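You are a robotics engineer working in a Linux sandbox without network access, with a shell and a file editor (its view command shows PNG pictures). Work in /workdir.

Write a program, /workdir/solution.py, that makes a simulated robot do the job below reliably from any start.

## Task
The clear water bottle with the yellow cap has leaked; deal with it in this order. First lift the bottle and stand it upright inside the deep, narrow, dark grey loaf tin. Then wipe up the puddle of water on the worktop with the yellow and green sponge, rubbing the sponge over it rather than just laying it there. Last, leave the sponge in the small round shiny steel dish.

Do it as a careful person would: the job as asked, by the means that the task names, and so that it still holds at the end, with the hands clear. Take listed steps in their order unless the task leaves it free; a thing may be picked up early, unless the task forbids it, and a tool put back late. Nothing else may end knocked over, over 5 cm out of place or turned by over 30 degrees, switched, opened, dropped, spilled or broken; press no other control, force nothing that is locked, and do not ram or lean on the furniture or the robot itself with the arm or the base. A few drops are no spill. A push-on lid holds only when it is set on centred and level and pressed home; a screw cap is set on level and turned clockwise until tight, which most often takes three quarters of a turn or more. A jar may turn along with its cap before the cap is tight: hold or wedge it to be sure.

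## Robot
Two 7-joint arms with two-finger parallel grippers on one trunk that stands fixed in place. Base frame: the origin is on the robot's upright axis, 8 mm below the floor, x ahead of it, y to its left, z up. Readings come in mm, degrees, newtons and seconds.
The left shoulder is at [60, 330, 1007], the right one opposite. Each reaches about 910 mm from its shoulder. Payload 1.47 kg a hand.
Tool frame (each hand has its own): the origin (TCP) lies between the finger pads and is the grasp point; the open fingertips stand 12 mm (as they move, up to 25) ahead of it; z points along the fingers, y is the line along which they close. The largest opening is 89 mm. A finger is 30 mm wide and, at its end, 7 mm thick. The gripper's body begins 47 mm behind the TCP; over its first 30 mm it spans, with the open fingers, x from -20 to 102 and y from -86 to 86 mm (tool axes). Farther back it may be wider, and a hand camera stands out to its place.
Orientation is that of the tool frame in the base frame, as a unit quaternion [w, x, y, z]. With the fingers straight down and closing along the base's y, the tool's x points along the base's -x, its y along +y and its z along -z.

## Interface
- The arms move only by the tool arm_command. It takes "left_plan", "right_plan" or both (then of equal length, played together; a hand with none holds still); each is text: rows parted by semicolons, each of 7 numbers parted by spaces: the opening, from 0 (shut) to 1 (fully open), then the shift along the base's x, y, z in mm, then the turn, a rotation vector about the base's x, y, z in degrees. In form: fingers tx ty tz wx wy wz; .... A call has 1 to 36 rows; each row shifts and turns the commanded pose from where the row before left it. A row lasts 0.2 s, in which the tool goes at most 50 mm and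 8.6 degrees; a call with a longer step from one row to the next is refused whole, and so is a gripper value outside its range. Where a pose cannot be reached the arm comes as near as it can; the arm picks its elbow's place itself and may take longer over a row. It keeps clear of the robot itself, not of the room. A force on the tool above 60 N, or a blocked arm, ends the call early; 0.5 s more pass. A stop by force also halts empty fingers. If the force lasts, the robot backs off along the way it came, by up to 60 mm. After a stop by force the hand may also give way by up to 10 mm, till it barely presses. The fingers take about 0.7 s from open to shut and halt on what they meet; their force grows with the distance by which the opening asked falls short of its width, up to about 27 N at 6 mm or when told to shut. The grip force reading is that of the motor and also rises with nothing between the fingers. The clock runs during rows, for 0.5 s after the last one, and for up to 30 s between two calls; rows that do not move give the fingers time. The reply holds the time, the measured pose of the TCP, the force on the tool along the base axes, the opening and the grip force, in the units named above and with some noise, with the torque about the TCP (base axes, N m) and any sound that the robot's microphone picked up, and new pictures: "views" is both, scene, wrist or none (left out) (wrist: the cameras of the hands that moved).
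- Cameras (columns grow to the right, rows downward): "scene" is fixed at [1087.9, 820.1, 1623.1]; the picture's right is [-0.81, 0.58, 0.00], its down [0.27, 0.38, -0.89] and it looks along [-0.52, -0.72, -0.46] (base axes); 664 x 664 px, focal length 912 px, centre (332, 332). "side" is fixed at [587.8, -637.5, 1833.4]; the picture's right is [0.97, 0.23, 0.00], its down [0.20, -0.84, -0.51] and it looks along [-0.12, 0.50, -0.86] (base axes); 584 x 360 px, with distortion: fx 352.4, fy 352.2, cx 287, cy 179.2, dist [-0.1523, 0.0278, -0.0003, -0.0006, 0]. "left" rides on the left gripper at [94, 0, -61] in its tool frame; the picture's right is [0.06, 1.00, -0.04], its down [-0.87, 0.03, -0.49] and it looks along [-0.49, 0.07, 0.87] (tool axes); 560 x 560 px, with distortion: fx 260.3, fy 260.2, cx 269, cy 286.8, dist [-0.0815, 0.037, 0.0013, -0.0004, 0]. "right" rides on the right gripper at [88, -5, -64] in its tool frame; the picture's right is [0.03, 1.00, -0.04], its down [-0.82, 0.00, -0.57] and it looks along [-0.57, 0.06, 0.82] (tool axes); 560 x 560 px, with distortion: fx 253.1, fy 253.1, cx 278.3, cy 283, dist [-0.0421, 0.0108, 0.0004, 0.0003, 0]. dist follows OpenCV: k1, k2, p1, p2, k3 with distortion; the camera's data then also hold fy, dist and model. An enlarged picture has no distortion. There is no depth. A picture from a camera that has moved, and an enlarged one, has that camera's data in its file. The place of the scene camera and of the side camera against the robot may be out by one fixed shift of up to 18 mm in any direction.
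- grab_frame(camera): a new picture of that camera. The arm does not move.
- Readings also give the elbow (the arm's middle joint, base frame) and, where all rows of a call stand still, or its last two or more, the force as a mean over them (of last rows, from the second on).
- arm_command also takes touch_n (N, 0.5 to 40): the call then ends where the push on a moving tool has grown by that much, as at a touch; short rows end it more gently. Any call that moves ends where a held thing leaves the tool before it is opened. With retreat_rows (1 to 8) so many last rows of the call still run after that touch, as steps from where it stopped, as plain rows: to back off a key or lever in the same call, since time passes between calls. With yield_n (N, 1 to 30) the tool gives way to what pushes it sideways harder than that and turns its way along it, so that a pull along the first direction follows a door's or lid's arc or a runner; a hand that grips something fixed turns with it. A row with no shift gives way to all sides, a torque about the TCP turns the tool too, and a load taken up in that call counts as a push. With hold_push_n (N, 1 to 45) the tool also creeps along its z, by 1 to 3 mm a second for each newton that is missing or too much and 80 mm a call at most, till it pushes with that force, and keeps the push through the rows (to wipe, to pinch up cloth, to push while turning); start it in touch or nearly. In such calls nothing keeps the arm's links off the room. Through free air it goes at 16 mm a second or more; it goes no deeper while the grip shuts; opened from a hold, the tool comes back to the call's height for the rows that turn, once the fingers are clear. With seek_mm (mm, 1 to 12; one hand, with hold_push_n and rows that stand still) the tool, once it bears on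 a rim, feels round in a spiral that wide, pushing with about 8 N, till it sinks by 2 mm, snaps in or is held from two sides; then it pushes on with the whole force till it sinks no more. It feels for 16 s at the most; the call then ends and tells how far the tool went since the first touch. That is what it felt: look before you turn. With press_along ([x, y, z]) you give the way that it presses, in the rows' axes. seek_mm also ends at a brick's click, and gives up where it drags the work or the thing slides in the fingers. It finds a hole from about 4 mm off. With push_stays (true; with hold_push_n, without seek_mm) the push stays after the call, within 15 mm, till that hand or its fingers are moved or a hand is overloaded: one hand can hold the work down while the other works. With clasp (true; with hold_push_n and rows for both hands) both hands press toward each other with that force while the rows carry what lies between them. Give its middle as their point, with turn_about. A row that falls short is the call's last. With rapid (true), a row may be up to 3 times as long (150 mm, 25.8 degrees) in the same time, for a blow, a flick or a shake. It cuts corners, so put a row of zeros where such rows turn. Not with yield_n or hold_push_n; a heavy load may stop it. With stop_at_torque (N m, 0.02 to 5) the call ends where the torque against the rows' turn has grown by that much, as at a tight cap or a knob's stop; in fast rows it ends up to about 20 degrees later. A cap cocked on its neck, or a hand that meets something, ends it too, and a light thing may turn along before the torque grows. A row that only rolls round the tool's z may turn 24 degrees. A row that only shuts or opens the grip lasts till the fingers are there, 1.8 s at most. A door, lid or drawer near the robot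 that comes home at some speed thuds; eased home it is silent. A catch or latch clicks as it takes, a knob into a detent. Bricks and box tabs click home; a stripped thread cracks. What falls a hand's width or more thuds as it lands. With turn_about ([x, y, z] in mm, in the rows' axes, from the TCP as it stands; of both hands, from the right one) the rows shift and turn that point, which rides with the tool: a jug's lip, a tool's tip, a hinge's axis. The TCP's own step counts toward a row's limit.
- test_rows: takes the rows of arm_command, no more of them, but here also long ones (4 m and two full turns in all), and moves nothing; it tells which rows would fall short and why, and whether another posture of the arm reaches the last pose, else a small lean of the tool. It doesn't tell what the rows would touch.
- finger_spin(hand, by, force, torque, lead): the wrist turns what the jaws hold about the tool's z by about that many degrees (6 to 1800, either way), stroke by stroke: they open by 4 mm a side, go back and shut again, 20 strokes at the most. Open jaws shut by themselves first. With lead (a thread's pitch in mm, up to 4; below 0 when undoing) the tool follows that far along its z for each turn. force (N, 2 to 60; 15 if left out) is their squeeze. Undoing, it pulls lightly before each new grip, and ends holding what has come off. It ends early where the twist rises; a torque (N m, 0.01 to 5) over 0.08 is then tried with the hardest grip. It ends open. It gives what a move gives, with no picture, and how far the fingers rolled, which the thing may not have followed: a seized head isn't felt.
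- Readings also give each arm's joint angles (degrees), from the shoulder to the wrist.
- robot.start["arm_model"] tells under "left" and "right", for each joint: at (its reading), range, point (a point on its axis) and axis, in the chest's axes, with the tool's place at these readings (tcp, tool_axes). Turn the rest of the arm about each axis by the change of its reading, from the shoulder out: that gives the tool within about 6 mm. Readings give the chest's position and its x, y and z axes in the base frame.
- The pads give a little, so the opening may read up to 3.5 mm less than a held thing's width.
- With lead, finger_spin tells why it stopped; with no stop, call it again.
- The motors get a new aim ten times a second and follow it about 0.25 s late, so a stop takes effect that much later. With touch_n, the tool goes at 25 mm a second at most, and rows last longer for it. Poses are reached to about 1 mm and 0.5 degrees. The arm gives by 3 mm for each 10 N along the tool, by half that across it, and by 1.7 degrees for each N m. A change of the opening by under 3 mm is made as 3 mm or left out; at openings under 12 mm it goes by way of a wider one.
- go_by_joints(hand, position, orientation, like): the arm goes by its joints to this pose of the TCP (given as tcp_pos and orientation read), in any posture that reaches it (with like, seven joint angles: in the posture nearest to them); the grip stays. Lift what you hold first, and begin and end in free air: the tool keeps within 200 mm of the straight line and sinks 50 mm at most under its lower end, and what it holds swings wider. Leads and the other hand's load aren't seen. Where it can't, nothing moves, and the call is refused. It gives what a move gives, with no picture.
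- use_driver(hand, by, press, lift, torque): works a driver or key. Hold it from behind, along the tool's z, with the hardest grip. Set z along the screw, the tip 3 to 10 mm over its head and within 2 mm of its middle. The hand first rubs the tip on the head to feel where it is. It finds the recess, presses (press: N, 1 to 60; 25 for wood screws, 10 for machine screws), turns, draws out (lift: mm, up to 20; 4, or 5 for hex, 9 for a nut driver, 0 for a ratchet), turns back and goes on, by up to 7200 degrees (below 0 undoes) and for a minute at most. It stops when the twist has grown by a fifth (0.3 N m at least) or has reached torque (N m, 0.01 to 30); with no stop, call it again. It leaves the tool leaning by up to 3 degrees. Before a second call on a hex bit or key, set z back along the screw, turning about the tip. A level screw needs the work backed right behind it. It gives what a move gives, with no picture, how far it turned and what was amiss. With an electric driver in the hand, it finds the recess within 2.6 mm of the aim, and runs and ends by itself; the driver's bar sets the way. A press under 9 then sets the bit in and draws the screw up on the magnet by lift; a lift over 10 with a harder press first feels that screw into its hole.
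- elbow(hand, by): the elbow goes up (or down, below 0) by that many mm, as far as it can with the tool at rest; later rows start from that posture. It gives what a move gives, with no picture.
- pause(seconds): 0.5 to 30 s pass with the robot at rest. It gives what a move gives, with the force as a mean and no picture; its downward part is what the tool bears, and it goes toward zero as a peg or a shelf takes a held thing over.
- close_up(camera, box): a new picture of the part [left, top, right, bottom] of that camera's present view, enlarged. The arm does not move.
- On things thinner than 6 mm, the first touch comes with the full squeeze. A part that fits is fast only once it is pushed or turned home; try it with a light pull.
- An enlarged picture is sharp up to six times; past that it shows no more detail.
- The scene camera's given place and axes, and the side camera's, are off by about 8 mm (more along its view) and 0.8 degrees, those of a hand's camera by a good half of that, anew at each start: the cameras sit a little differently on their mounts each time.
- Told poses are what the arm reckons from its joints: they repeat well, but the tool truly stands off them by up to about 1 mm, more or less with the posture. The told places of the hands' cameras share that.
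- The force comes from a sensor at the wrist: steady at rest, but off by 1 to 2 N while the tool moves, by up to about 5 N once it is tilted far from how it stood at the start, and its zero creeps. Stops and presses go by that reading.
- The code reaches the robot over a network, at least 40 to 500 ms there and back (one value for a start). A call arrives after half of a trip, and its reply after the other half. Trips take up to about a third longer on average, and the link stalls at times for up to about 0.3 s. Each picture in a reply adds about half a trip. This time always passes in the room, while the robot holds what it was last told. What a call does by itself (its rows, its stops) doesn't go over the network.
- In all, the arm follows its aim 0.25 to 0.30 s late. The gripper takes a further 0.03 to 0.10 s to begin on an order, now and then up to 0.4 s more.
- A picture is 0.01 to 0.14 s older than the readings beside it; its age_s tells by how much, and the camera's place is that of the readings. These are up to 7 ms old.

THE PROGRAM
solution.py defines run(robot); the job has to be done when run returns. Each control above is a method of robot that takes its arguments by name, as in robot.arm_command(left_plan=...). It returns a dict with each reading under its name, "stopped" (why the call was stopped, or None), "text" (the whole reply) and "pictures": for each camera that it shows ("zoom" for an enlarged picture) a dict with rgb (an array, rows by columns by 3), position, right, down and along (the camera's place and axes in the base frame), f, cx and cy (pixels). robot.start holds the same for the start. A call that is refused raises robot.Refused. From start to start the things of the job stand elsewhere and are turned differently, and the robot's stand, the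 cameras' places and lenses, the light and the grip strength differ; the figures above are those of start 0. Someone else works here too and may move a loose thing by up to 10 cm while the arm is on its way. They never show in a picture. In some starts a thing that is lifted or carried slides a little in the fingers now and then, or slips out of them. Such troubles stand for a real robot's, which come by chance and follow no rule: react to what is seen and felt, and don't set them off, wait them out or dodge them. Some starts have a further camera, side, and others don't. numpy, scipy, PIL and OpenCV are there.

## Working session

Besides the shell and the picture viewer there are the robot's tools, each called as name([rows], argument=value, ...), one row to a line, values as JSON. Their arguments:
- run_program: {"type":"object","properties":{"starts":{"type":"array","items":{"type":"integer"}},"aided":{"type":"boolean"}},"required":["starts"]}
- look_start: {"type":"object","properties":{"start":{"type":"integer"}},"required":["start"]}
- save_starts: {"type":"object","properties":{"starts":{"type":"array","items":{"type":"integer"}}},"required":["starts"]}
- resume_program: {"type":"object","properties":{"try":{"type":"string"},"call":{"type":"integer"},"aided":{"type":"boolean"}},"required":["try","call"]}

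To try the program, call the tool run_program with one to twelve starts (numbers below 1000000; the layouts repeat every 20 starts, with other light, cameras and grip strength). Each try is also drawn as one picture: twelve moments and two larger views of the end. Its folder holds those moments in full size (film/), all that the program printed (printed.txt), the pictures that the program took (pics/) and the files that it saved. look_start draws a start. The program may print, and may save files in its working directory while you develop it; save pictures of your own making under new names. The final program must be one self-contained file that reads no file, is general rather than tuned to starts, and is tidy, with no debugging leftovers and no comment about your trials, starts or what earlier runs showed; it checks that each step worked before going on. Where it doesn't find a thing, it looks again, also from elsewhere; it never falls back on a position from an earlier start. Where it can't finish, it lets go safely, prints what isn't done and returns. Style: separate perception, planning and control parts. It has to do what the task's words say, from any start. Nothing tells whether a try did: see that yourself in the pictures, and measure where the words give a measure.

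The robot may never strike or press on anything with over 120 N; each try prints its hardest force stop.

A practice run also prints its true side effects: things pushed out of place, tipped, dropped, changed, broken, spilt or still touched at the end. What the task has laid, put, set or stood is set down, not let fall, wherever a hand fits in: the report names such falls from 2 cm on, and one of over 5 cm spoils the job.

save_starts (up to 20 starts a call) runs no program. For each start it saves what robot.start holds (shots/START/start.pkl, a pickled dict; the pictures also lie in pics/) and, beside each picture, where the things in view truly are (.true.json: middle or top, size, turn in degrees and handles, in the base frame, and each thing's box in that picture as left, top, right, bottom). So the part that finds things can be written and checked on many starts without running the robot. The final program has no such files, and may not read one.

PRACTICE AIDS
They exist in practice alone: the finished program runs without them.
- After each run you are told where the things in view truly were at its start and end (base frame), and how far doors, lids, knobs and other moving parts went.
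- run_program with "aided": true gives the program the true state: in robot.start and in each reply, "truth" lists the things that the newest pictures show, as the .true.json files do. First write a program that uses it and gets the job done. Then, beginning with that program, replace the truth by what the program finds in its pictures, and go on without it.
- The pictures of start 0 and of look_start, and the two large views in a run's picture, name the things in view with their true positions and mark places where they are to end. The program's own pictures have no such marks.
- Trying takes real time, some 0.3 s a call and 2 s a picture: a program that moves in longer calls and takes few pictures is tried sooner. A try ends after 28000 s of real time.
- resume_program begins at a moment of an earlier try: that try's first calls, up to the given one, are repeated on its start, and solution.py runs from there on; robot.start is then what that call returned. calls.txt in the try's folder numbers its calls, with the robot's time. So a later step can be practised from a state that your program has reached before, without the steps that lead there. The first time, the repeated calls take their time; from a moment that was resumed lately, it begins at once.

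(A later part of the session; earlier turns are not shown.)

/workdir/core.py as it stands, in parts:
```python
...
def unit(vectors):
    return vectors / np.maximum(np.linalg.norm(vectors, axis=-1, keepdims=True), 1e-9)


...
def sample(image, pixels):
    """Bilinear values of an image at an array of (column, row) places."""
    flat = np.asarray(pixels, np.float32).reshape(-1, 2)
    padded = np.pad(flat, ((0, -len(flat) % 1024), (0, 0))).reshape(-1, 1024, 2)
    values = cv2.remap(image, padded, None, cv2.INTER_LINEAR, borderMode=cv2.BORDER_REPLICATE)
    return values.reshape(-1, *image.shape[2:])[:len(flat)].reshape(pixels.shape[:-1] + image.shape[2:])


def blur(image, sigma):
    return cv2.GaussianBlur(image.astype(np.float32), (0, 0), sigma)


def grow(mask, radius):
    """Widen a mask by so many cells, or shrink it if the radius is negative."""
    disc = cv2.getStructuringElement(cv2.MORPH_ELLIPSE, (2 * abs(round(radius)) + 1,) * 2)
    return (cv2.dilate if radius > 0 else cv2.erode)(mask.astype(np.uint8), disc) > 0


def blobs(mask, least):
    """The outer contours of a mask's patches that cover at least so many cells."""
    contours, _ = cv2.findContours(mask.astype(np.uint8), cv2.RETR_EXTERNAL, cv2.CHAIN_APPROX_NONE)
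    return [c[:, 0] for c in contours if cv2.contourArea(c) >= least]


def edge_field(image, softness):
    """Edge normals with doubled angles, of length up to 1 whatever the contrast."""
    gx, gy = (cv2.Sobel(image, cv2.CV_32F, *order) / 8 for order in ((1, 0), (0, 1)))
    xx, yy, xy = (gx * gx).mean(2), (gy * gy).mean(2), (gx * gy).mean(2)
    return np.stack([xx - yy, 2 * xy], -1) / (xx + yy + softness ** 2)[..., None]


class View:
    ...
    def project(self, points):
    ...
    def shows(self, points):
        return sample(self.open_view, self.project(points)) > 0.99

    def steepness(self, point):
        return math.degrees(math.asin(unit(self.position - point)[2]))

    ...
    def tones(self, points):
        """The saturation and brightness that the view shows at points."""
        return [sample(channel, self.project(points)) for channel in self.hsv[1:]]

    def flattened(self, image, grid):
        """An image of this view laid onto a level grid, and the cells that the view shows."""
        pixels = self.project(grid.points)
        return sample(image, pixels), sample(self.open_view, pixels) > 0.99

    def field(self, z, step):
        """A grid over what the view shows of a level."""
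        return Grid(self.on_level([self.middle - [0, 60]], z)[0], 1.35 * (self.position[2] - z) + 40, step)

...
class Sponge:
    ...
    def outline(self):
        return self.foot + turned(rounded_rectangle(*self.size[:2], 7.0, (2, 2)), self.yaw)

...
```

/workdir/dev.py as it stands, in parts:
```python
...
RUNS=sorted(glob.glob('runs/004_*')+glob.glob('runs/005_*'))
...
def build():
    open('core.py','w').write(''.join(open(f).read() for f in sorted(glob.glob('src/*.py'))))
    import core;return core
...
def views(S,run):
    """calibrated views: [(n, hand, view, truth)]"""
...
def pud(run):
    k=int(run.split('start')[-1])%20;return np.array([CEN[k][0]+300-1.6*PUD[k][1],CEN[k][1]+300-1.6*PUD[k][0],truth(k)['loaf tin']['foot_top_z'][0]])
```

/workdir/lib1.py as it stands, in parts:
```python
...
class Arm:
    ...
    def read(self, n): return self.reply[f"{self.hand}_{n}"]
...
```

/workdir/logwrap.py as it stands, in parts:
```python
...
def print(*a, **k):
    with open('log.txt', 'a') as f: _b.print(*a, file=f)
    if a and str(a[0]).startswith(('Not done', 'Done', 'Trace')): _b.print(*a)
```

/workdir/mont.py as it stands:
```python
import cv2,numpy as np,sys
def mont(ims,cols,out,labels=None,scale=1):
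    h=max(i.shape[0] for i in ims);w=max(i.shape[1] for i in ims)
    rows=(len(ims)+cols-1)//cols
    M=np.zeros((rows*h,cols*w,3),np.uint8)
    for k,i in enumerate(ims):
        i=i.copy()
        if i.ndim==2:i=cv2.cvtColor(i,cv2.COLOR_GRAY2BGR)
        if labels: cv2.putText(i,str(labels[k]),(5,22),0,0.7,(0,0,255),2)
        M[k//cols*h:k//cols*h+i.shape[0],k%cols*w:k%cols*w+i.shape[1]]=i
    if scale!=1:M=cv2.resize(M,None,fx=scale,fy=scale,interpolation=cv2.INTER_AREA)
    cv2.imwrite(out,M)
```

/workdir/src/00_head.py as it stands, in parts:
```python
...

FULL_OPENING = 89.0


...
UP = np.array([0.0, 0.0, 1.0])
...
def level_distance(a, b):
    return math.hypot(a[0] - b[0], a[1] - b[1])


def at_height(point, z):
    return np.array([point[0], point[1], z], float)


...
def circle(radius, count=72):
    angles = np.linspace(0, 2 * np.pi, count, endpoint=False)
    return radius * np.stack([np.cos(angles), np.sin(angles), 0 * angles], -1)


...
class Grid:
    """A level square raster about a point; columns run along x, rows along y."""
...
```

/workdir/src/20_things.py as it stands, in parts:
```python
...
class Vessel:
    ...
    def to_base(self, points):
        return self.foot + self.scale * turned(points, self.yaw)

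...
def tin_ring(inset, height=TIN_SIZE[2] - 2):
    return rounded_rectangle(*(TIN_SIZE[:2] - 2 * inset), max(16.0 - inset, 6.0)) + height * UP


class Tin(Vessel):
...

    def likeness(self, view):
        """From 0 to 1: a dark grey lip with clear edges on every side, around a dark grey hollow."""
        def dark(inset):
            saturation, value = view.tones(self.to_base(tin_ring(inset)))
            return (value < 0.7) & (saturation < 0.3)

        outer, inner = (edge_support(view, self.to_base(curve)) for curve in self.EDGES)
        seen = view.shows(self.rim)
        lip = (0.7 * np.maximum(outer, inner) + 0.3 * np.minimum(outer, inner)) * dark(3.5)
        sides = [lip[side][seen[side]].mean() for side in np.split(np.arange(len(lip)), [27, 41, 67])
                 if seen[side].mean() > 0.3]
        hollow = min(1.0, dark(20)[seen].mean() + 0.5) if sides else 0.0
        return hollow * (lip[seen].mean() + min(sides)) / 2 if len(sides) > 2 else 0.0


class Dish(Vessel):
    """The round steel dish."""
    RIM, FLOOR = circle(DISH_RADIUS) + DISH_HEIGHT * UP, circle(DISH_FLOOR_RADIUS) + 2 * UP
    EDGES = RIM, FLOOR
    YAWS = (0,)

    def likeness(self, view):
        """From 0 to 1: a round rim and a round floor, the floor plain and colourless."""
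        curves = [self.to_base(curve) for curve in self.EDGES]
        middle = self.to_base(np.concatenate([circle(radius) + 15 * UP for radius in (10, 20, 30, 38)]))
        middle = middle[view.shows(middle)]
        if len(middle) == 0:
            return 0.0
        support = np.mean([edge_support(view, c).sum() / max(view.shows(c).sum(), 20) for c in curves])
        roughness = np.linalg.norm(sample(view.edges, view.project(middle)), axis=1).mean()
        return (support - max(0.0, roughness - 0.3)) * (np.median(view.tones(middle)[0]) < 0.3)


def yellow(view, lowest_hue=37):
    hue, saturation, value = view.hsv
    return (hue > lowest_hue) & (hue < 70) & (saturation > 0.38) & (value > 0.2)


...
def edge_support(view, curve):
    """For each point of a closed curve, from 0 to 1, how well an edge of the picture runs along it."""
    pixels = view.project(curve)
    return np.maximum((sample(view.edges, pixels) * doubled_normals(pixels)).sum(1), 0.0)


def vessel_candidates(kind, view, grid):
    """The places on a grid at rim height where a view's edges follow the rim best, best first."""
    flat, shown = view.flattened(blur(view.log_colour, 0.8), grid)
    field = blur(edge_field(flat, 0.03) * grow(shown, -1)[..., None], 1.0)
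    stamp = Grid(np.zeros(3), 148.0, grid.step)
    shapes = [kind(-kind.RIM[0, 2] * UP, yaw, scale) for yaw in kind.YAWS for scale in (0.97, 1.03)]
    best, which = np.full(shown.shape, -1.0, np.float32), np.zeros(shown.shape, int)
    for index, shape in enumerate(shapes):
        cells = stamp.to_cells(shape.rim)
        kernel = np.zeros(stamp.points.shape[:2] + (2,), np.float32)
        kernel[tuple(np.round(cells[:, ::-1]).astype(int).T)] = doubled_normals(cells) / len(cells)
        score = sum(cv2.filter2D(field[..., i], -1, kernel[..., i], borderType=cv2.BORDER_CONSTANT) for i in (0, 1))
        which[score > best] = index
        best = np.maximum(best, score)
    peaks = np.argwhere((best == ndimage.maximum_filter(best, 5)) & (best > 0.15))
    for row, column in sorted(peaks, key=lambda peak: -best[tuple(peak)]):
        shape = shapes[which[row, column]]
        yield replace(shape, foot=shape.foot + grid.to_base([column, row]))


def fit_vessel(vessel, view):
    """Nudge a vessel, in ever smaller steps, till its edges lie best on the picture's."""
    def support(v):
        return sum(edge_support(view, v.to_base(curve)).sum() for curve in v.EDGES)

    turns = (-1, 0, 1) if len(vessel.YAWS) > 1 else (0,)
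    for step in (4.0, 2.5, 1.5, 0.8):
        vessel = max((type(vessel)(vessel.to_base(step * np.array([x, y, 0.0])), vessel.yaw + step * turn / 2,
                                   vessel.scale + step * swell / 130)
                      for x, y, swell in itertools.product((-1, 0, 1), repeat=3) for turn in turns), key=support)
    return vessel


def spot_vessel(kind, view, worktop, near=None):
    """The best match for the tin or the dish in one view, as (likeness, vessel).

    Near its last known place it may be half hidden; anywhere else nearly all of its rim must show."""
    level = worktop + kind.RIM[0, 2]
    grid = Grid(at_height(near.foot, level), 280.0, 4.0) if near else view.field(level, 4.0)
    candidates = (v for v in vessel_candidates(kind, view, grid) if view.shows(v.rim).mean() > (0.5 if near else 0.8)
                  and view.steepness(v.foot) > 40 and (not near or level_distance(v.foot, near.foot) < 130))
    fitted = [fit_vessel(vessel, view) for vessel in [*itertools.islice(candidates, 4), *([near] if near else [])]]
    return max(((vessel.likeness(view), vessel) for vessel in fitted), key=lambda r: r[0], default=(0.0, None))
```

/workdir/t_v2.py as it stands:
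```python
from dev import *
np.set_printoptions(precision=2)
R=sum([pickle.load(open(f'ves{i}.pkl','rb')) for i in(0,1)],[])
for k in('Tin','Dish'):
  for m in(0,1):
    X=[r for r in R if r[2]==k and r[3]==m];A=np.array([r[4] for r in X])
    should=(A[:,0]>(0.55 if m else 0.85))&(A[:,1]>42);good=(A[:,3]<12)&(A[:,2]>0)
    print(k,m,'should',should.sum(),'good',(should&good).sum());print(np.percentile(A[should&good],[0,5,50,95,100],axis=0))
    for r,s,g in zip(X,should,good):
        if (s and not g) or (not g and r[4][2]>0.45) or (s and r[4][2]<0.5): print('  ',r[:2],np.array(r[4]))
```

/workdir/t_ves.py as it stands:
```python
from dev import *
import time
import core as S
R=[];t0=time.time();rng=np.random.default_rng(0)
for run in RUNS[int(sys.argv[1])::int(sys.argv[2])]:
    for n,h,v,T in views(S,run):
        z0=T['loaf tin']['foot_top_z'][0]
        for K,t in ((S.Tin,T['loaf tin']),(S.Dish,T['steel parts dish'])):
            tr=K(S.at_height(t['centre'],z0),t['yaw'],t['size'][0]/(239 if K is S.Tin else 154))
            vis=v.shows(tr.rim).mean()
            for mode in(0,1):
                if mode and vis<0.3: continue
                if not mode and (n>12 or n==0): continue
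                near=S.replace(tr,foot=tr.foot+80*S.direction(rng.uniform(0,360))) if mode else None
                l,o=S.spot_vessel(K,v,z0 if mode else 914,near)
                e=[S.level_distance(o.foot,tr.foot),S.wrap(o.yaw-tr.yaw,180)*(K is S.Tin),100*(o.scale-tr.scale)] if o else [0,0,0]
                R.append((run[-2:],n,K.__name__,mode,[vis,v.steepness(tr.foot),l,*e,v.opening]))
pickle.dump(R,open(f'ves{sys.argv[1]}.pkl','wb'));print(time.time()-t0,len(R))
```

View /workdir/v/a.png

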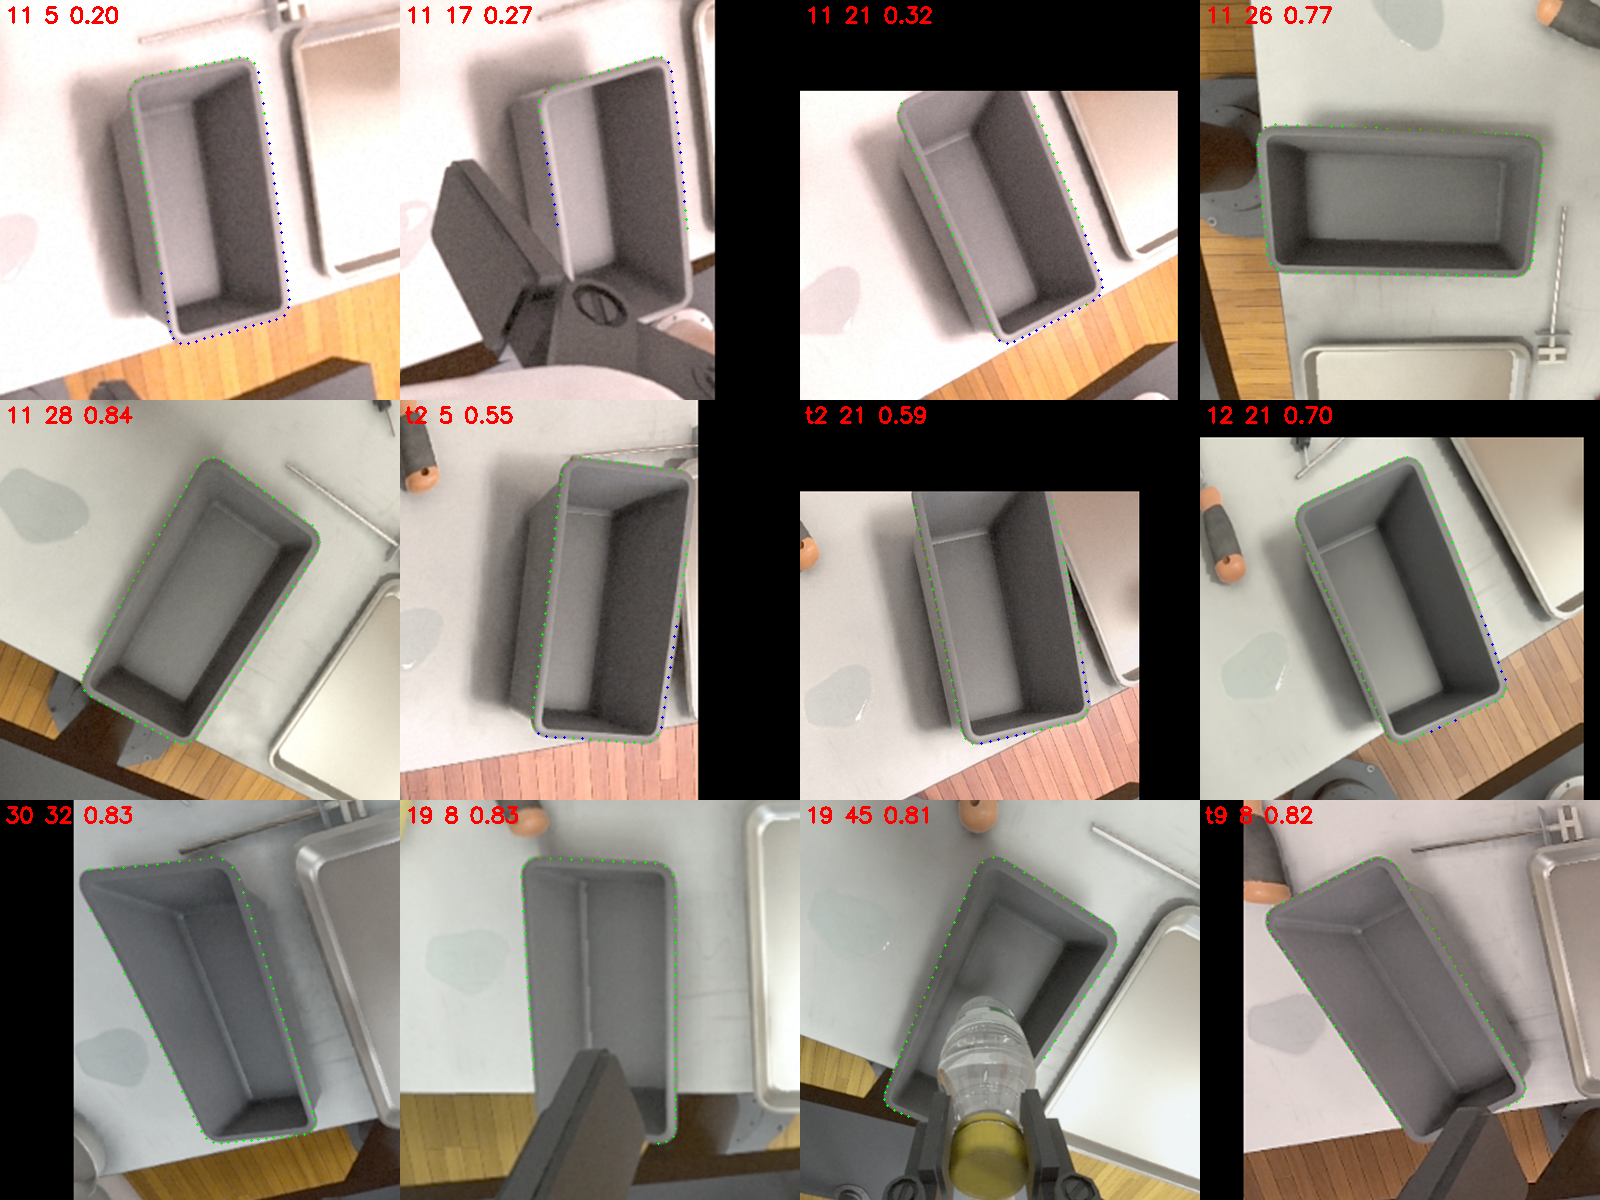

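```bash
cd /workdir && export OMP_NUM_THREADS=1 OPENBLAS_NUM_THREADS=1 && python - <<'E'
s=open('src/20_things.py').read()
a=s.index("    def likeness(self, view):\n        \"\"\"From 0 to 1: a dark");b=s.index("class Dish(")
s=s[:a]+'''    def has_its_colour(self, view):
        wall = self.to_base(tin_ring(9))
        saturation, value = view.tones(wall[view.shows(wall)])
        return np.mean((value < 0.8) & (saturation < 0.3)) > 0.85 and np.median(value) < 0.62

    def likeness(self, view):
        """From 0 to 1: a lip with clear edges on every side."""
        outer, inner = (edge_support(view, self.to_base(curve)) for curve in self.EDGES)
        lip, seen = 0.7 * np.maximum(outer, inner) + 0.3 * np.minimum(outer, inner), view.shows(self.rim)
        sides = [lip[side][seen[side]].mean() for side in np.split(np.arange(len(lip)), [27, 41, 67])
                 if seen[side].mean() > 0.3]
        return (lip[seen].mean() + min(sides)) / 2 if len(sides) > 2 else 0.0


'''+s[b:]
a=s.index("    def likeness(self, view):\n        \"\"\"From 0 to 1: a round");b=s.index("def yellow(")
s=s[:a]+'''    def has_its_colour(self, view):
        floor = self.to_base(0.8 * self.FLOOR)
        saturation, value = view.tones(floor[view.shows(floor)])
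        return np.median(saturation) < 0.3 and np.median(value) > 0.25

    def likeness(self, view):
        """From 0 to 1: a round rim, and a round floor with nothing on it."""
        curves = [self.to_base(curve) for curve in self.EDGES]
        support = np.mean([edge_support(view, c).sum() / max(view.shows(c).sum(), 20) for c in curves])
        middle = self.to_base(np.concatenate([circle(radius) + 15 * UP for radius in (10, 20, 30, 38)]))
        roughness = np.linalg.norm(sample(view.edges, view.project(middle)), axis=1).mean()
        return support - max(0.0, roughness - 0.3)


'''+s[b:]
s=s.replace('''        return sum(edge_support(view, v.to_base(curve)).sum() for curve in v.EDGES)
''','''        return sum(edge_support(view, v.to_base(curve)).sum() for curve in v.EDGES) - (50 * (v.scale - scale)) ** 2
''').replace("def fit_vessel(vessel, view):","def fit_vessel(vessel, view, scale):").replace('"""Nudge a vessel, in ever smaller steps, till','"""Nudge a vessel of about this scale, in ever smaller steps, till')
a=s.index("def spot_vessel(")
s=s[:a]+'''def spot_vessel(kind, view, worktop, near=None):
    """The best match for the tin or the dish in one view, as (likeness, vessel).

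    Near its last known place it may be half hidden; anywhere else most of its rim must show."""
    def possible(vessel):
        return (min(view.shows(vessel.to_base(c)).mean() for c in (kind.RIM, 0.8 * kind.FLOOR)) > (0.4 if near else 0.75)
                and view.steepness(vessel.foot) > 42 and vessel.has_its_colour(view)
                and (near is None or level_distance(vessel.foot, near.foot) < MOVED_AT_MOST))

    level = worktop + kind.RIM[0, 2]
    grid = Grid(at_height(near.foot, level), 280.0, 4.0) if near else view.field(level, 4.0)
    candidates = itertools.chain([near] if near else [], vessel_candidates(kind, view, grid))
    fitted = [fit_vessel(v, view, near.scale if near else 1.0) for v in itertools.islice(filter(possible, candidates), 5)]
    return max(((v.likeness(view), v) for v in filter(possible, fitted)), key=lambda r: r[0], default=(0.0, None))

'''
s=s.replace("edge_field(flat, 0.03)","edge_field(flat, 0.02)").replace("key=lambda peak: -best[tuple(peak)]):","key=lambda peak: -best[tuple(peak)])[:100]:")
open('src/20_things.py','w').write(s)
s=open('src/00_head.py').read()
s=s.replace("\nFULL_OPENING","MOVED_AT_MOST = 130.0\n\nFULL_OPENING")
open('src/00_head.py','w').write(s)
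E
python -c "import dev;dev.build()"; time (python t_ves.py 0 2 & python t_ves.py 1 2; wait); python t_v2.py
```

```text
173.67883491516113 274
173.9682743549347 296
Tin 0 should 18 good 18
[[ 0.88 50.42  0.76  1.   -1.   -2.58 88.7 ]
 [ 0.88 50.54  0.81  1.51 -0.7  -2.24 88.7 ]
 [ 1.   57.39  0.87  3.16 -0.05 -0.53 88.8 ]
 [ 1.   68.63  0.92  6.08  0.27  1.52 88.9 ]
 [ 1.   75.26  0.93  9.09  0.35  1.88 88.9 ]]
   ('t9', 5) [ 0.68 56.32  0.53 25.05  0.25 -6.29 88.8 ]
Tin 1 should 197 good 195
[[ 0.56 42.23  0.64  0.08 -3.65 -3.15 28.7 ]
 [ 0.61 45.06  0.74  0.36 -0.75 -1.6  28.94]
 [ 0.94 62.39  0.83  1.24  0.   -0.46 88.8 ]
 [ 1.   86.65  0.91  4.03  0.65  0.8  88.9 ]
 [ 1.   87.52  0.93  8.88  2.1   1.85 88.9 ]]
   ('t2', 19) [ 0.47 72.34  0.59 22.11 11.35 -1.03 88.8 ]
   ('30', 0) [ 0.53 44.6   0.67 64.25  0.5  -8.   88.9 ]
   ('30', 17) [ 0.42 46.01  0.61 76.46 -8.   -2.38 88.9 ]
   ('30', 36) [  0.56  48.73   0.44  21.35 -10.35   1.08  88.9 ]
   ('t5', 5) [ 0.6  53.22  0.    0.76  0.75 -0.91 88.7 ]
   ('t5', 32) [ 0.51 47.66  0.81 12.95  0.4   0.25 88.7 ]
   ('28', 0) [ 0.44 39.65  0.55 74.18  1.25 -2.92 88.8 ]
   ('40', 19) [ 0.49 68.17  0.72 18.6  10.6   0.5  88.8 ]
   ('40', 32) [  0.54  45.86   0.55  20.15 -15.5   -0.66  88.8 ]
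   ('t6', 10) [  0.31  39.22   0.61 118.    -0.15  -3.27  88.7 ]
   ('t6', 36) [  0.56  40.61   0.45 106.04  17.4    0.42  88.7 ]
Dish 0 should 19 good 19
[[ 1.   44.77  0.7   0.25  0.   -1.38 88.7 ]
 [ 1.   45.75  0.77  0.26 -0.   -1.11 88.7 ]
 [ 1.   72.59  0.84  1.46  0.    0.69 88.8 ]
 [ 1.   86.56  0.88  7.8   0.    2.1  88.9 ]
 [ 1.   88.    0.92  9.86  0.    3.   88.9 ]]
   ('15', 3) [ 0.71 55.04  0.58 34.67 -0.    0.08 88.8 ]
Dish 1 should 133 good 126
[[ 0.57 42.56  0.62  0.08  0.   -1.23 29.  ]
 [ 0.66 44.82  0.71  0.3   0.   -0.67 88.7 ]
 [ 1.   61.17  0.82  0.96  0.    0.54 88.8 ]
 [ 1.   84.99  0.87  7.67 -0.    2.35 88.9 ]
 [ 1.   88.    0.92 11.77  0.    4.38 88.9 ]]
   ('12', 28) [ 0.36 48.45  0.62 22.76 -0.    0.08 88.7 ]
   ('24', 0) [ 0.56 49.43  0.62 13.32 -0.    1.46 88.9 ]
   ('24', 21) [ 0.51 40.78  0.57 22.63 -0.    1.23 88.9 ]
   ('24', 23) [ 0.47 48.84  0.53 17.08 -0.    0.08 88.9 ]
   ('15', 28) [ 0.64 45.99  0.58 20.07 -0.    2.23 88.8 ]
   ('15', 42) [ 0.47 42.71  0.64 18.37 -0.    0.46 30.  ]
   ('15', 49) [ 0.39 41.14  0.62 26.34 -0.   -1.31 88.8 ]
   ('30', 17) [ 0.4  46.9   0.6  38.37 -0.   -3.   88.9 ]
   ('30', 45) [ 0.47 41.77  0.6  23.69 -0.    0.69 29.  ]
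   ('t5', 3) [ 0.79 62.58  0.38 21.26 -0.    1.85 88.7 ]
   ('t7', 17) [ 0.4  51.32  0.66 14.66  0.   -0.69 88.8 ]
   ('t7', 28) [ 0.33 43.4   0.53 29.91  0.    0.08 88.8 ]
   ('19', 28) [ 0.33 45.72  0.63 24.59  0.   -0.69 88.9 ]
   ('28', 28) [ 0.47 49.29  0.67 22.56 -0.    1.62 88.8 ]
   ('28', 42) [ 0.36 45.97  0.64 24.78 -0.    0.62 30.8 ]
   ('11', 0) [ 0.75 46.6   0.62 15.59  0.    3.   88.8 ]
   ('11', 21) [ 0.65 52.4   0.46 27.24  0.   -1.08 88.8 ]
   ('16', 17) [ 0.57 51.47  0.68 17.13  0.    0.54 88.9 ]
   ('16', 21) [ 0.54 45.88  0.6  17.29  0.    2.   88.9 ]
   ('t3', 0) [ 1.   41.96  0.49 23.63 -0.    0.69 88.9 ]
   ('t3', 45) [ 0.62 42.2   0.59 23.38 -0.   -0.08 30.  ]
   ('40', 28) [ 0.43 51.43  0.65 15.56  0.    0.23 88.8 ]
   ('40', 42) [ 0.39 48.47  0.61 23.44  0.    0.08 29.7 ]
   ('40', 49) [ 0.31 46.89  0.62 23.6   0.   -0.46 88.8 ]
   ('t6', 42) [ 0.51 47.64  0.6  20.91 -0.    1.62 30.4 ]
   ('t6', 45) [ 0.31 43.18  0.62 24.82 -0.    0.08 30.4 ]
   ('t6', 49) [ 0.44 46.    0.61 19.96 -0.    1.08 88.7 ]
   ('t9', 3) [ 0.38 48.73  0.54 15.08 -0.   -0.69 88.8 ]
   ('t9', 28) [ 0.39 50.46  0.58 24.87 -0.   -0.54 88.8 ]
   ('t9', 42) [ 0.38 48.49  0.63 24.32 -0.   -1.23 30.8 ]
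   ('t9', 49) [ 0.32 46.93  0.6  24.44 -0.   -0.54 88.3 ]
real	2m54.697s
user	5m12.409s
sys	0m2.065s
```

```bash
cd /workdir && export OMP_NUM_THREADS=1 OPENBLAS_NUM_THREADS=1 && sed -i 's/(0.4 if near else 0.75)/(0.52 if near else 0.75)/' src/20_things.py && cat > t_pud0.py <<'E'
from dev import *
S=build()
ims=[];lab=[]
for run in RUNS:
  c=pud(run);g=S.Grid(c,111,1.5)
  V=[(n,h,v) for n,h,v,T in views(S,run) if v.shows(c+S.circle(50)).mean()>0.9 and n>0]
  pick=[V[0]]+[x for x in V if x[0] in(21,23)][:1]+[V[-1]]
  for n,h,v in (pick+pick)[:3]:
    f,sh=v.flattened(v.log_colour,g)
    L=f.mean(2);cy=(f[...,1]+f[...,2])/2-f[...,0]
    L=S.blur(L,0.8);cy=S.blur(cy,1.3)
    ims.append(np.clip(160+500*(L-np.median(L)),0,255).astype(np.uint8));lab.append(f'{run[-2:]} {n}')
    ims.append(np.clip(100+2500*(cy-np.median(cy)),0,255).astype(np.uint8));lab.append('')
mont(ims,12,'v/a.png',lab)
E
rm -f v/a.png; python t_pud0.py
```

```text
(no output)
```

View /workdir/v/a.png

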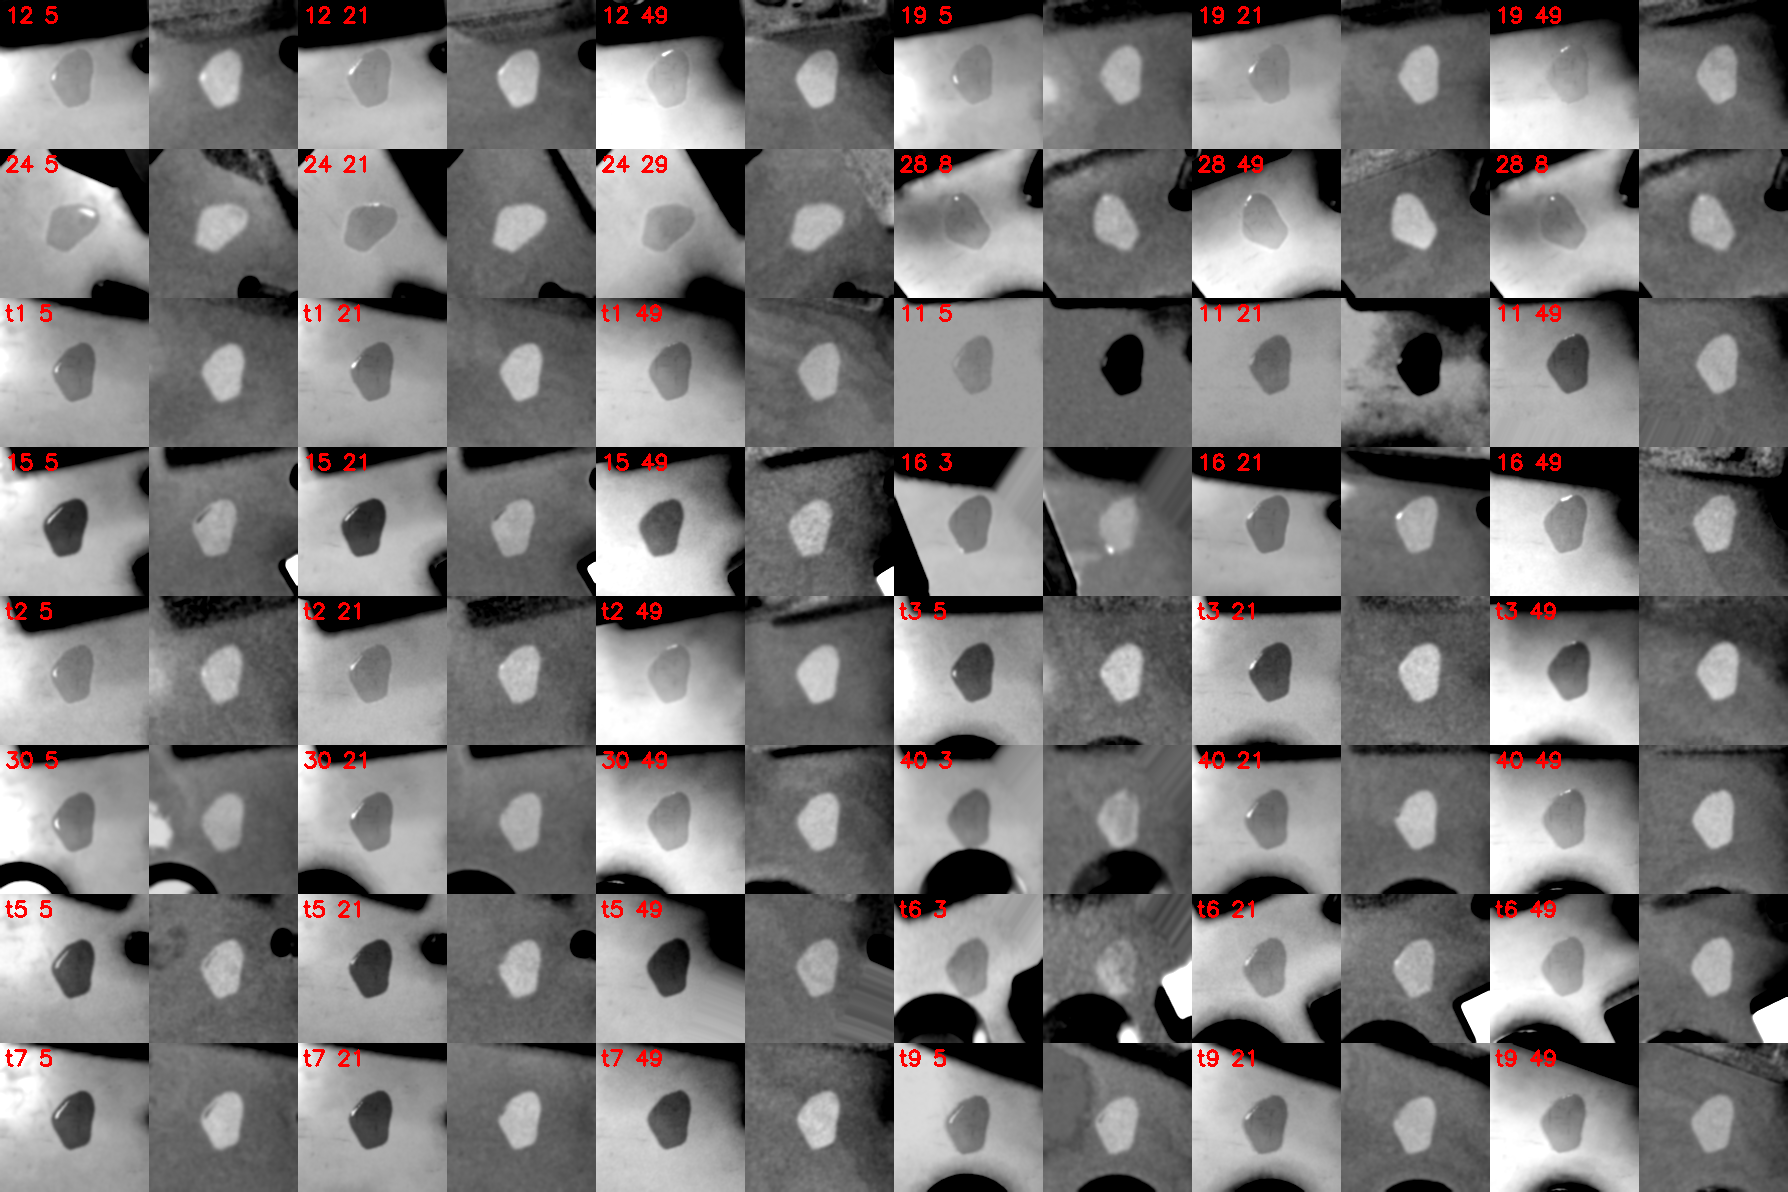

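```bash
cd /workdir && export OMP_NUM_THREADS=1 OPENBLAS_NUM_THREADS=1 && cat > src/30_puddle.py <<'E'

@dataclass(frozen=True)
class Puddle:
    outline: np.ndarray

    @property
    def foot(self):
        return self.outline.mean(0)


def wetness_maps(view, grid):
    """Water makes the worktop bluer and darker: a map of each, on about the same scale,
    and the cells that show plain worktop, wet or dry."""
    flat, shown = view.flattened(view.log_colour, grid)
    plain = shown & (flat.mean(2) > -0.55) & (np.ptp(flat, axis=2) < 0.17)
    return [blur(flat[..., 1:].mean(2) - flat[..., 0], 1.2), blur(-0.3 * flat.mean(2), 0.8)], plain


def spot_puddle(view, worktop):
    """The best sharply bounded wet patch on plain worktop in one view, as (contrast, puddle)."""
    grid = view.field(worktop, 2.0)
    maps, plain = wetness_maps(view, grid)
    roughness = np.abs(maps[1] - blur(maps[1], 3))
    best = (0.0, None)
    for wetness in maps:
        for level in np.arange(-0.06, 0.13, 0.006):
            for cells in blobs(grow(grow(plain & (wetness > level), -2), 2), 1000 / grid.step ** 2):
                area, (_, sides, _) = cv2.contourArea(cells), cv2.minAreaRect(cells)
                if (area < 0.88 * cv2.contourArea(cv2.convexHull(cells))
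                        or min(sides) * grid.step < 35 or max(sides) * grid.step > 150):
                    continue
                out = unit(cells - cells.mean(0))
                step = sample(wetness, cells - 2 * out) - sample(wetness, cells + 2.5 * out)
                calm = np.all([(sample(plain.astype(np.float32), cells + k * out) > 0.9)
                               & (sample(roughness, cells + k * out) < 0.006) for k in (-6, 7, 11)], axis=0)
                contrast = np.percentile(step * calm, 35)
                if contrast > best[0]:
                    best = contrast, Puddle(grid.to_base(cells))
    return best

E
cat > t_pud.py <<'E'
from dev import *
import time
S=build();np.set_printoptions(precision=3)
G=[];t0=time.time();cnt=0
for run in RUNS:
  c=pud(run)
  for n,h,v,T in views(S,run):
    s,p=S.spot_puddle(v,c[2]);vis=v.shows(c+S.circle(60)).mean();cnt+=1
    e=S.level_distance(p.foot,c) if p else 999
    if e<20: G.append([s,e,cv2.contourArea(p.outline[:,:2].astype(np.float32))])
    if (e>=20 and s>0.004) or (vis>0.9 and v.steepness(c)>45 and (e>=20 or s<0.015)): print(run[-2:],n,h,'vis %.2f st %d s %.3f e %d'%(vis,v.steepness(c),s,e),p and p.foot.round())
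print(len(G),(time.time()-t0)/cnt);print(np.percentile(G,[0,5,50,95,100],axis=0))
E
python t_pud.py
```

```text
12 13 left vis 1.00 st 56 s 0.004 e 16 [553.  52. 919.]
12 21 left vis 1.00 st 79 s 0.014 e 7 [557.  44. 919.]
11 0 left vis 1.00 st 55 s 0.000 e 999 None
11 30 right vis 0.00 st 36 s 0.007 e 884 [ 392. -788.  910.]
15 17 left vis 1.00 st 69 s 0.000 e 999 None
16 0 left vis 1.00 st 52 s 0.012 e 6 [509. 135. 906.]
16 13 left vis 0.53 st 43 s 0.014 e 180 [426. 293. 906.]
16 15 left vis 0.00 st 46 s 0.007 e 158 [423. 266. 906.]
16 26 right vis 1.00 st 75 s 0.000 e 999 None
16 30 right vis 0.00 st 40 s 0.004 e 531 [ 783. -322.  906.]
t2 17 left vis 0.93 st 66 s 0.000 e 999 None
40 17 left vis 0.99 st 67 s 0.000 e 999 None
t5 17 left vis 0.97 st 65 s 0.000 e 999 None
202 0.2633821768949261
[[   0.004    0.423 2146.   ]
 [   0.018    2.842 3208.9  ]
 [   0.027    6.157 3801.001]
 [   0.059   15.732 4063.8  ]
 [   0.066   19.444 4470.   ]]
```

```bash
cd /workdir && export OMP_NUM_THREADS=1 OPENBLAS_NUM_THREADS=1 && cat > t_pud0.py <<'E'
from dev import *
S=build()
ims=[];lab=[]
for run,ns in (('005_start15',(17,)),('005_start16',(26,13)),('005_start2',(17,)),('004_start12',(13,21)),('005_start40',(17,)),('005_start5',(17,))):
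  run='runs/'+run;c=pud(run);g=S.Grid(c,220,2)
  for n,h,v,T in views(S,run):
    if n not in ns: continue
    m,pl=S.wetness_maps(v,g)
    ims+=[v.flattened(v.rgb,g)[0][...,::-1],*[np.clip(100+2000*x,0,255).astype(np.uint8) for x in m],(pl*(100+155*(np.abs(m[1]-S.blur(m[1],3))<0.006))).astype(np.uint8)];lab+=[f'{run[-2:]} {n}','','','']
mont(ims,8,'v/a.png',lab)
E
rm -f v/a.png; python t_pud0.py
```

```text
(no output)
```

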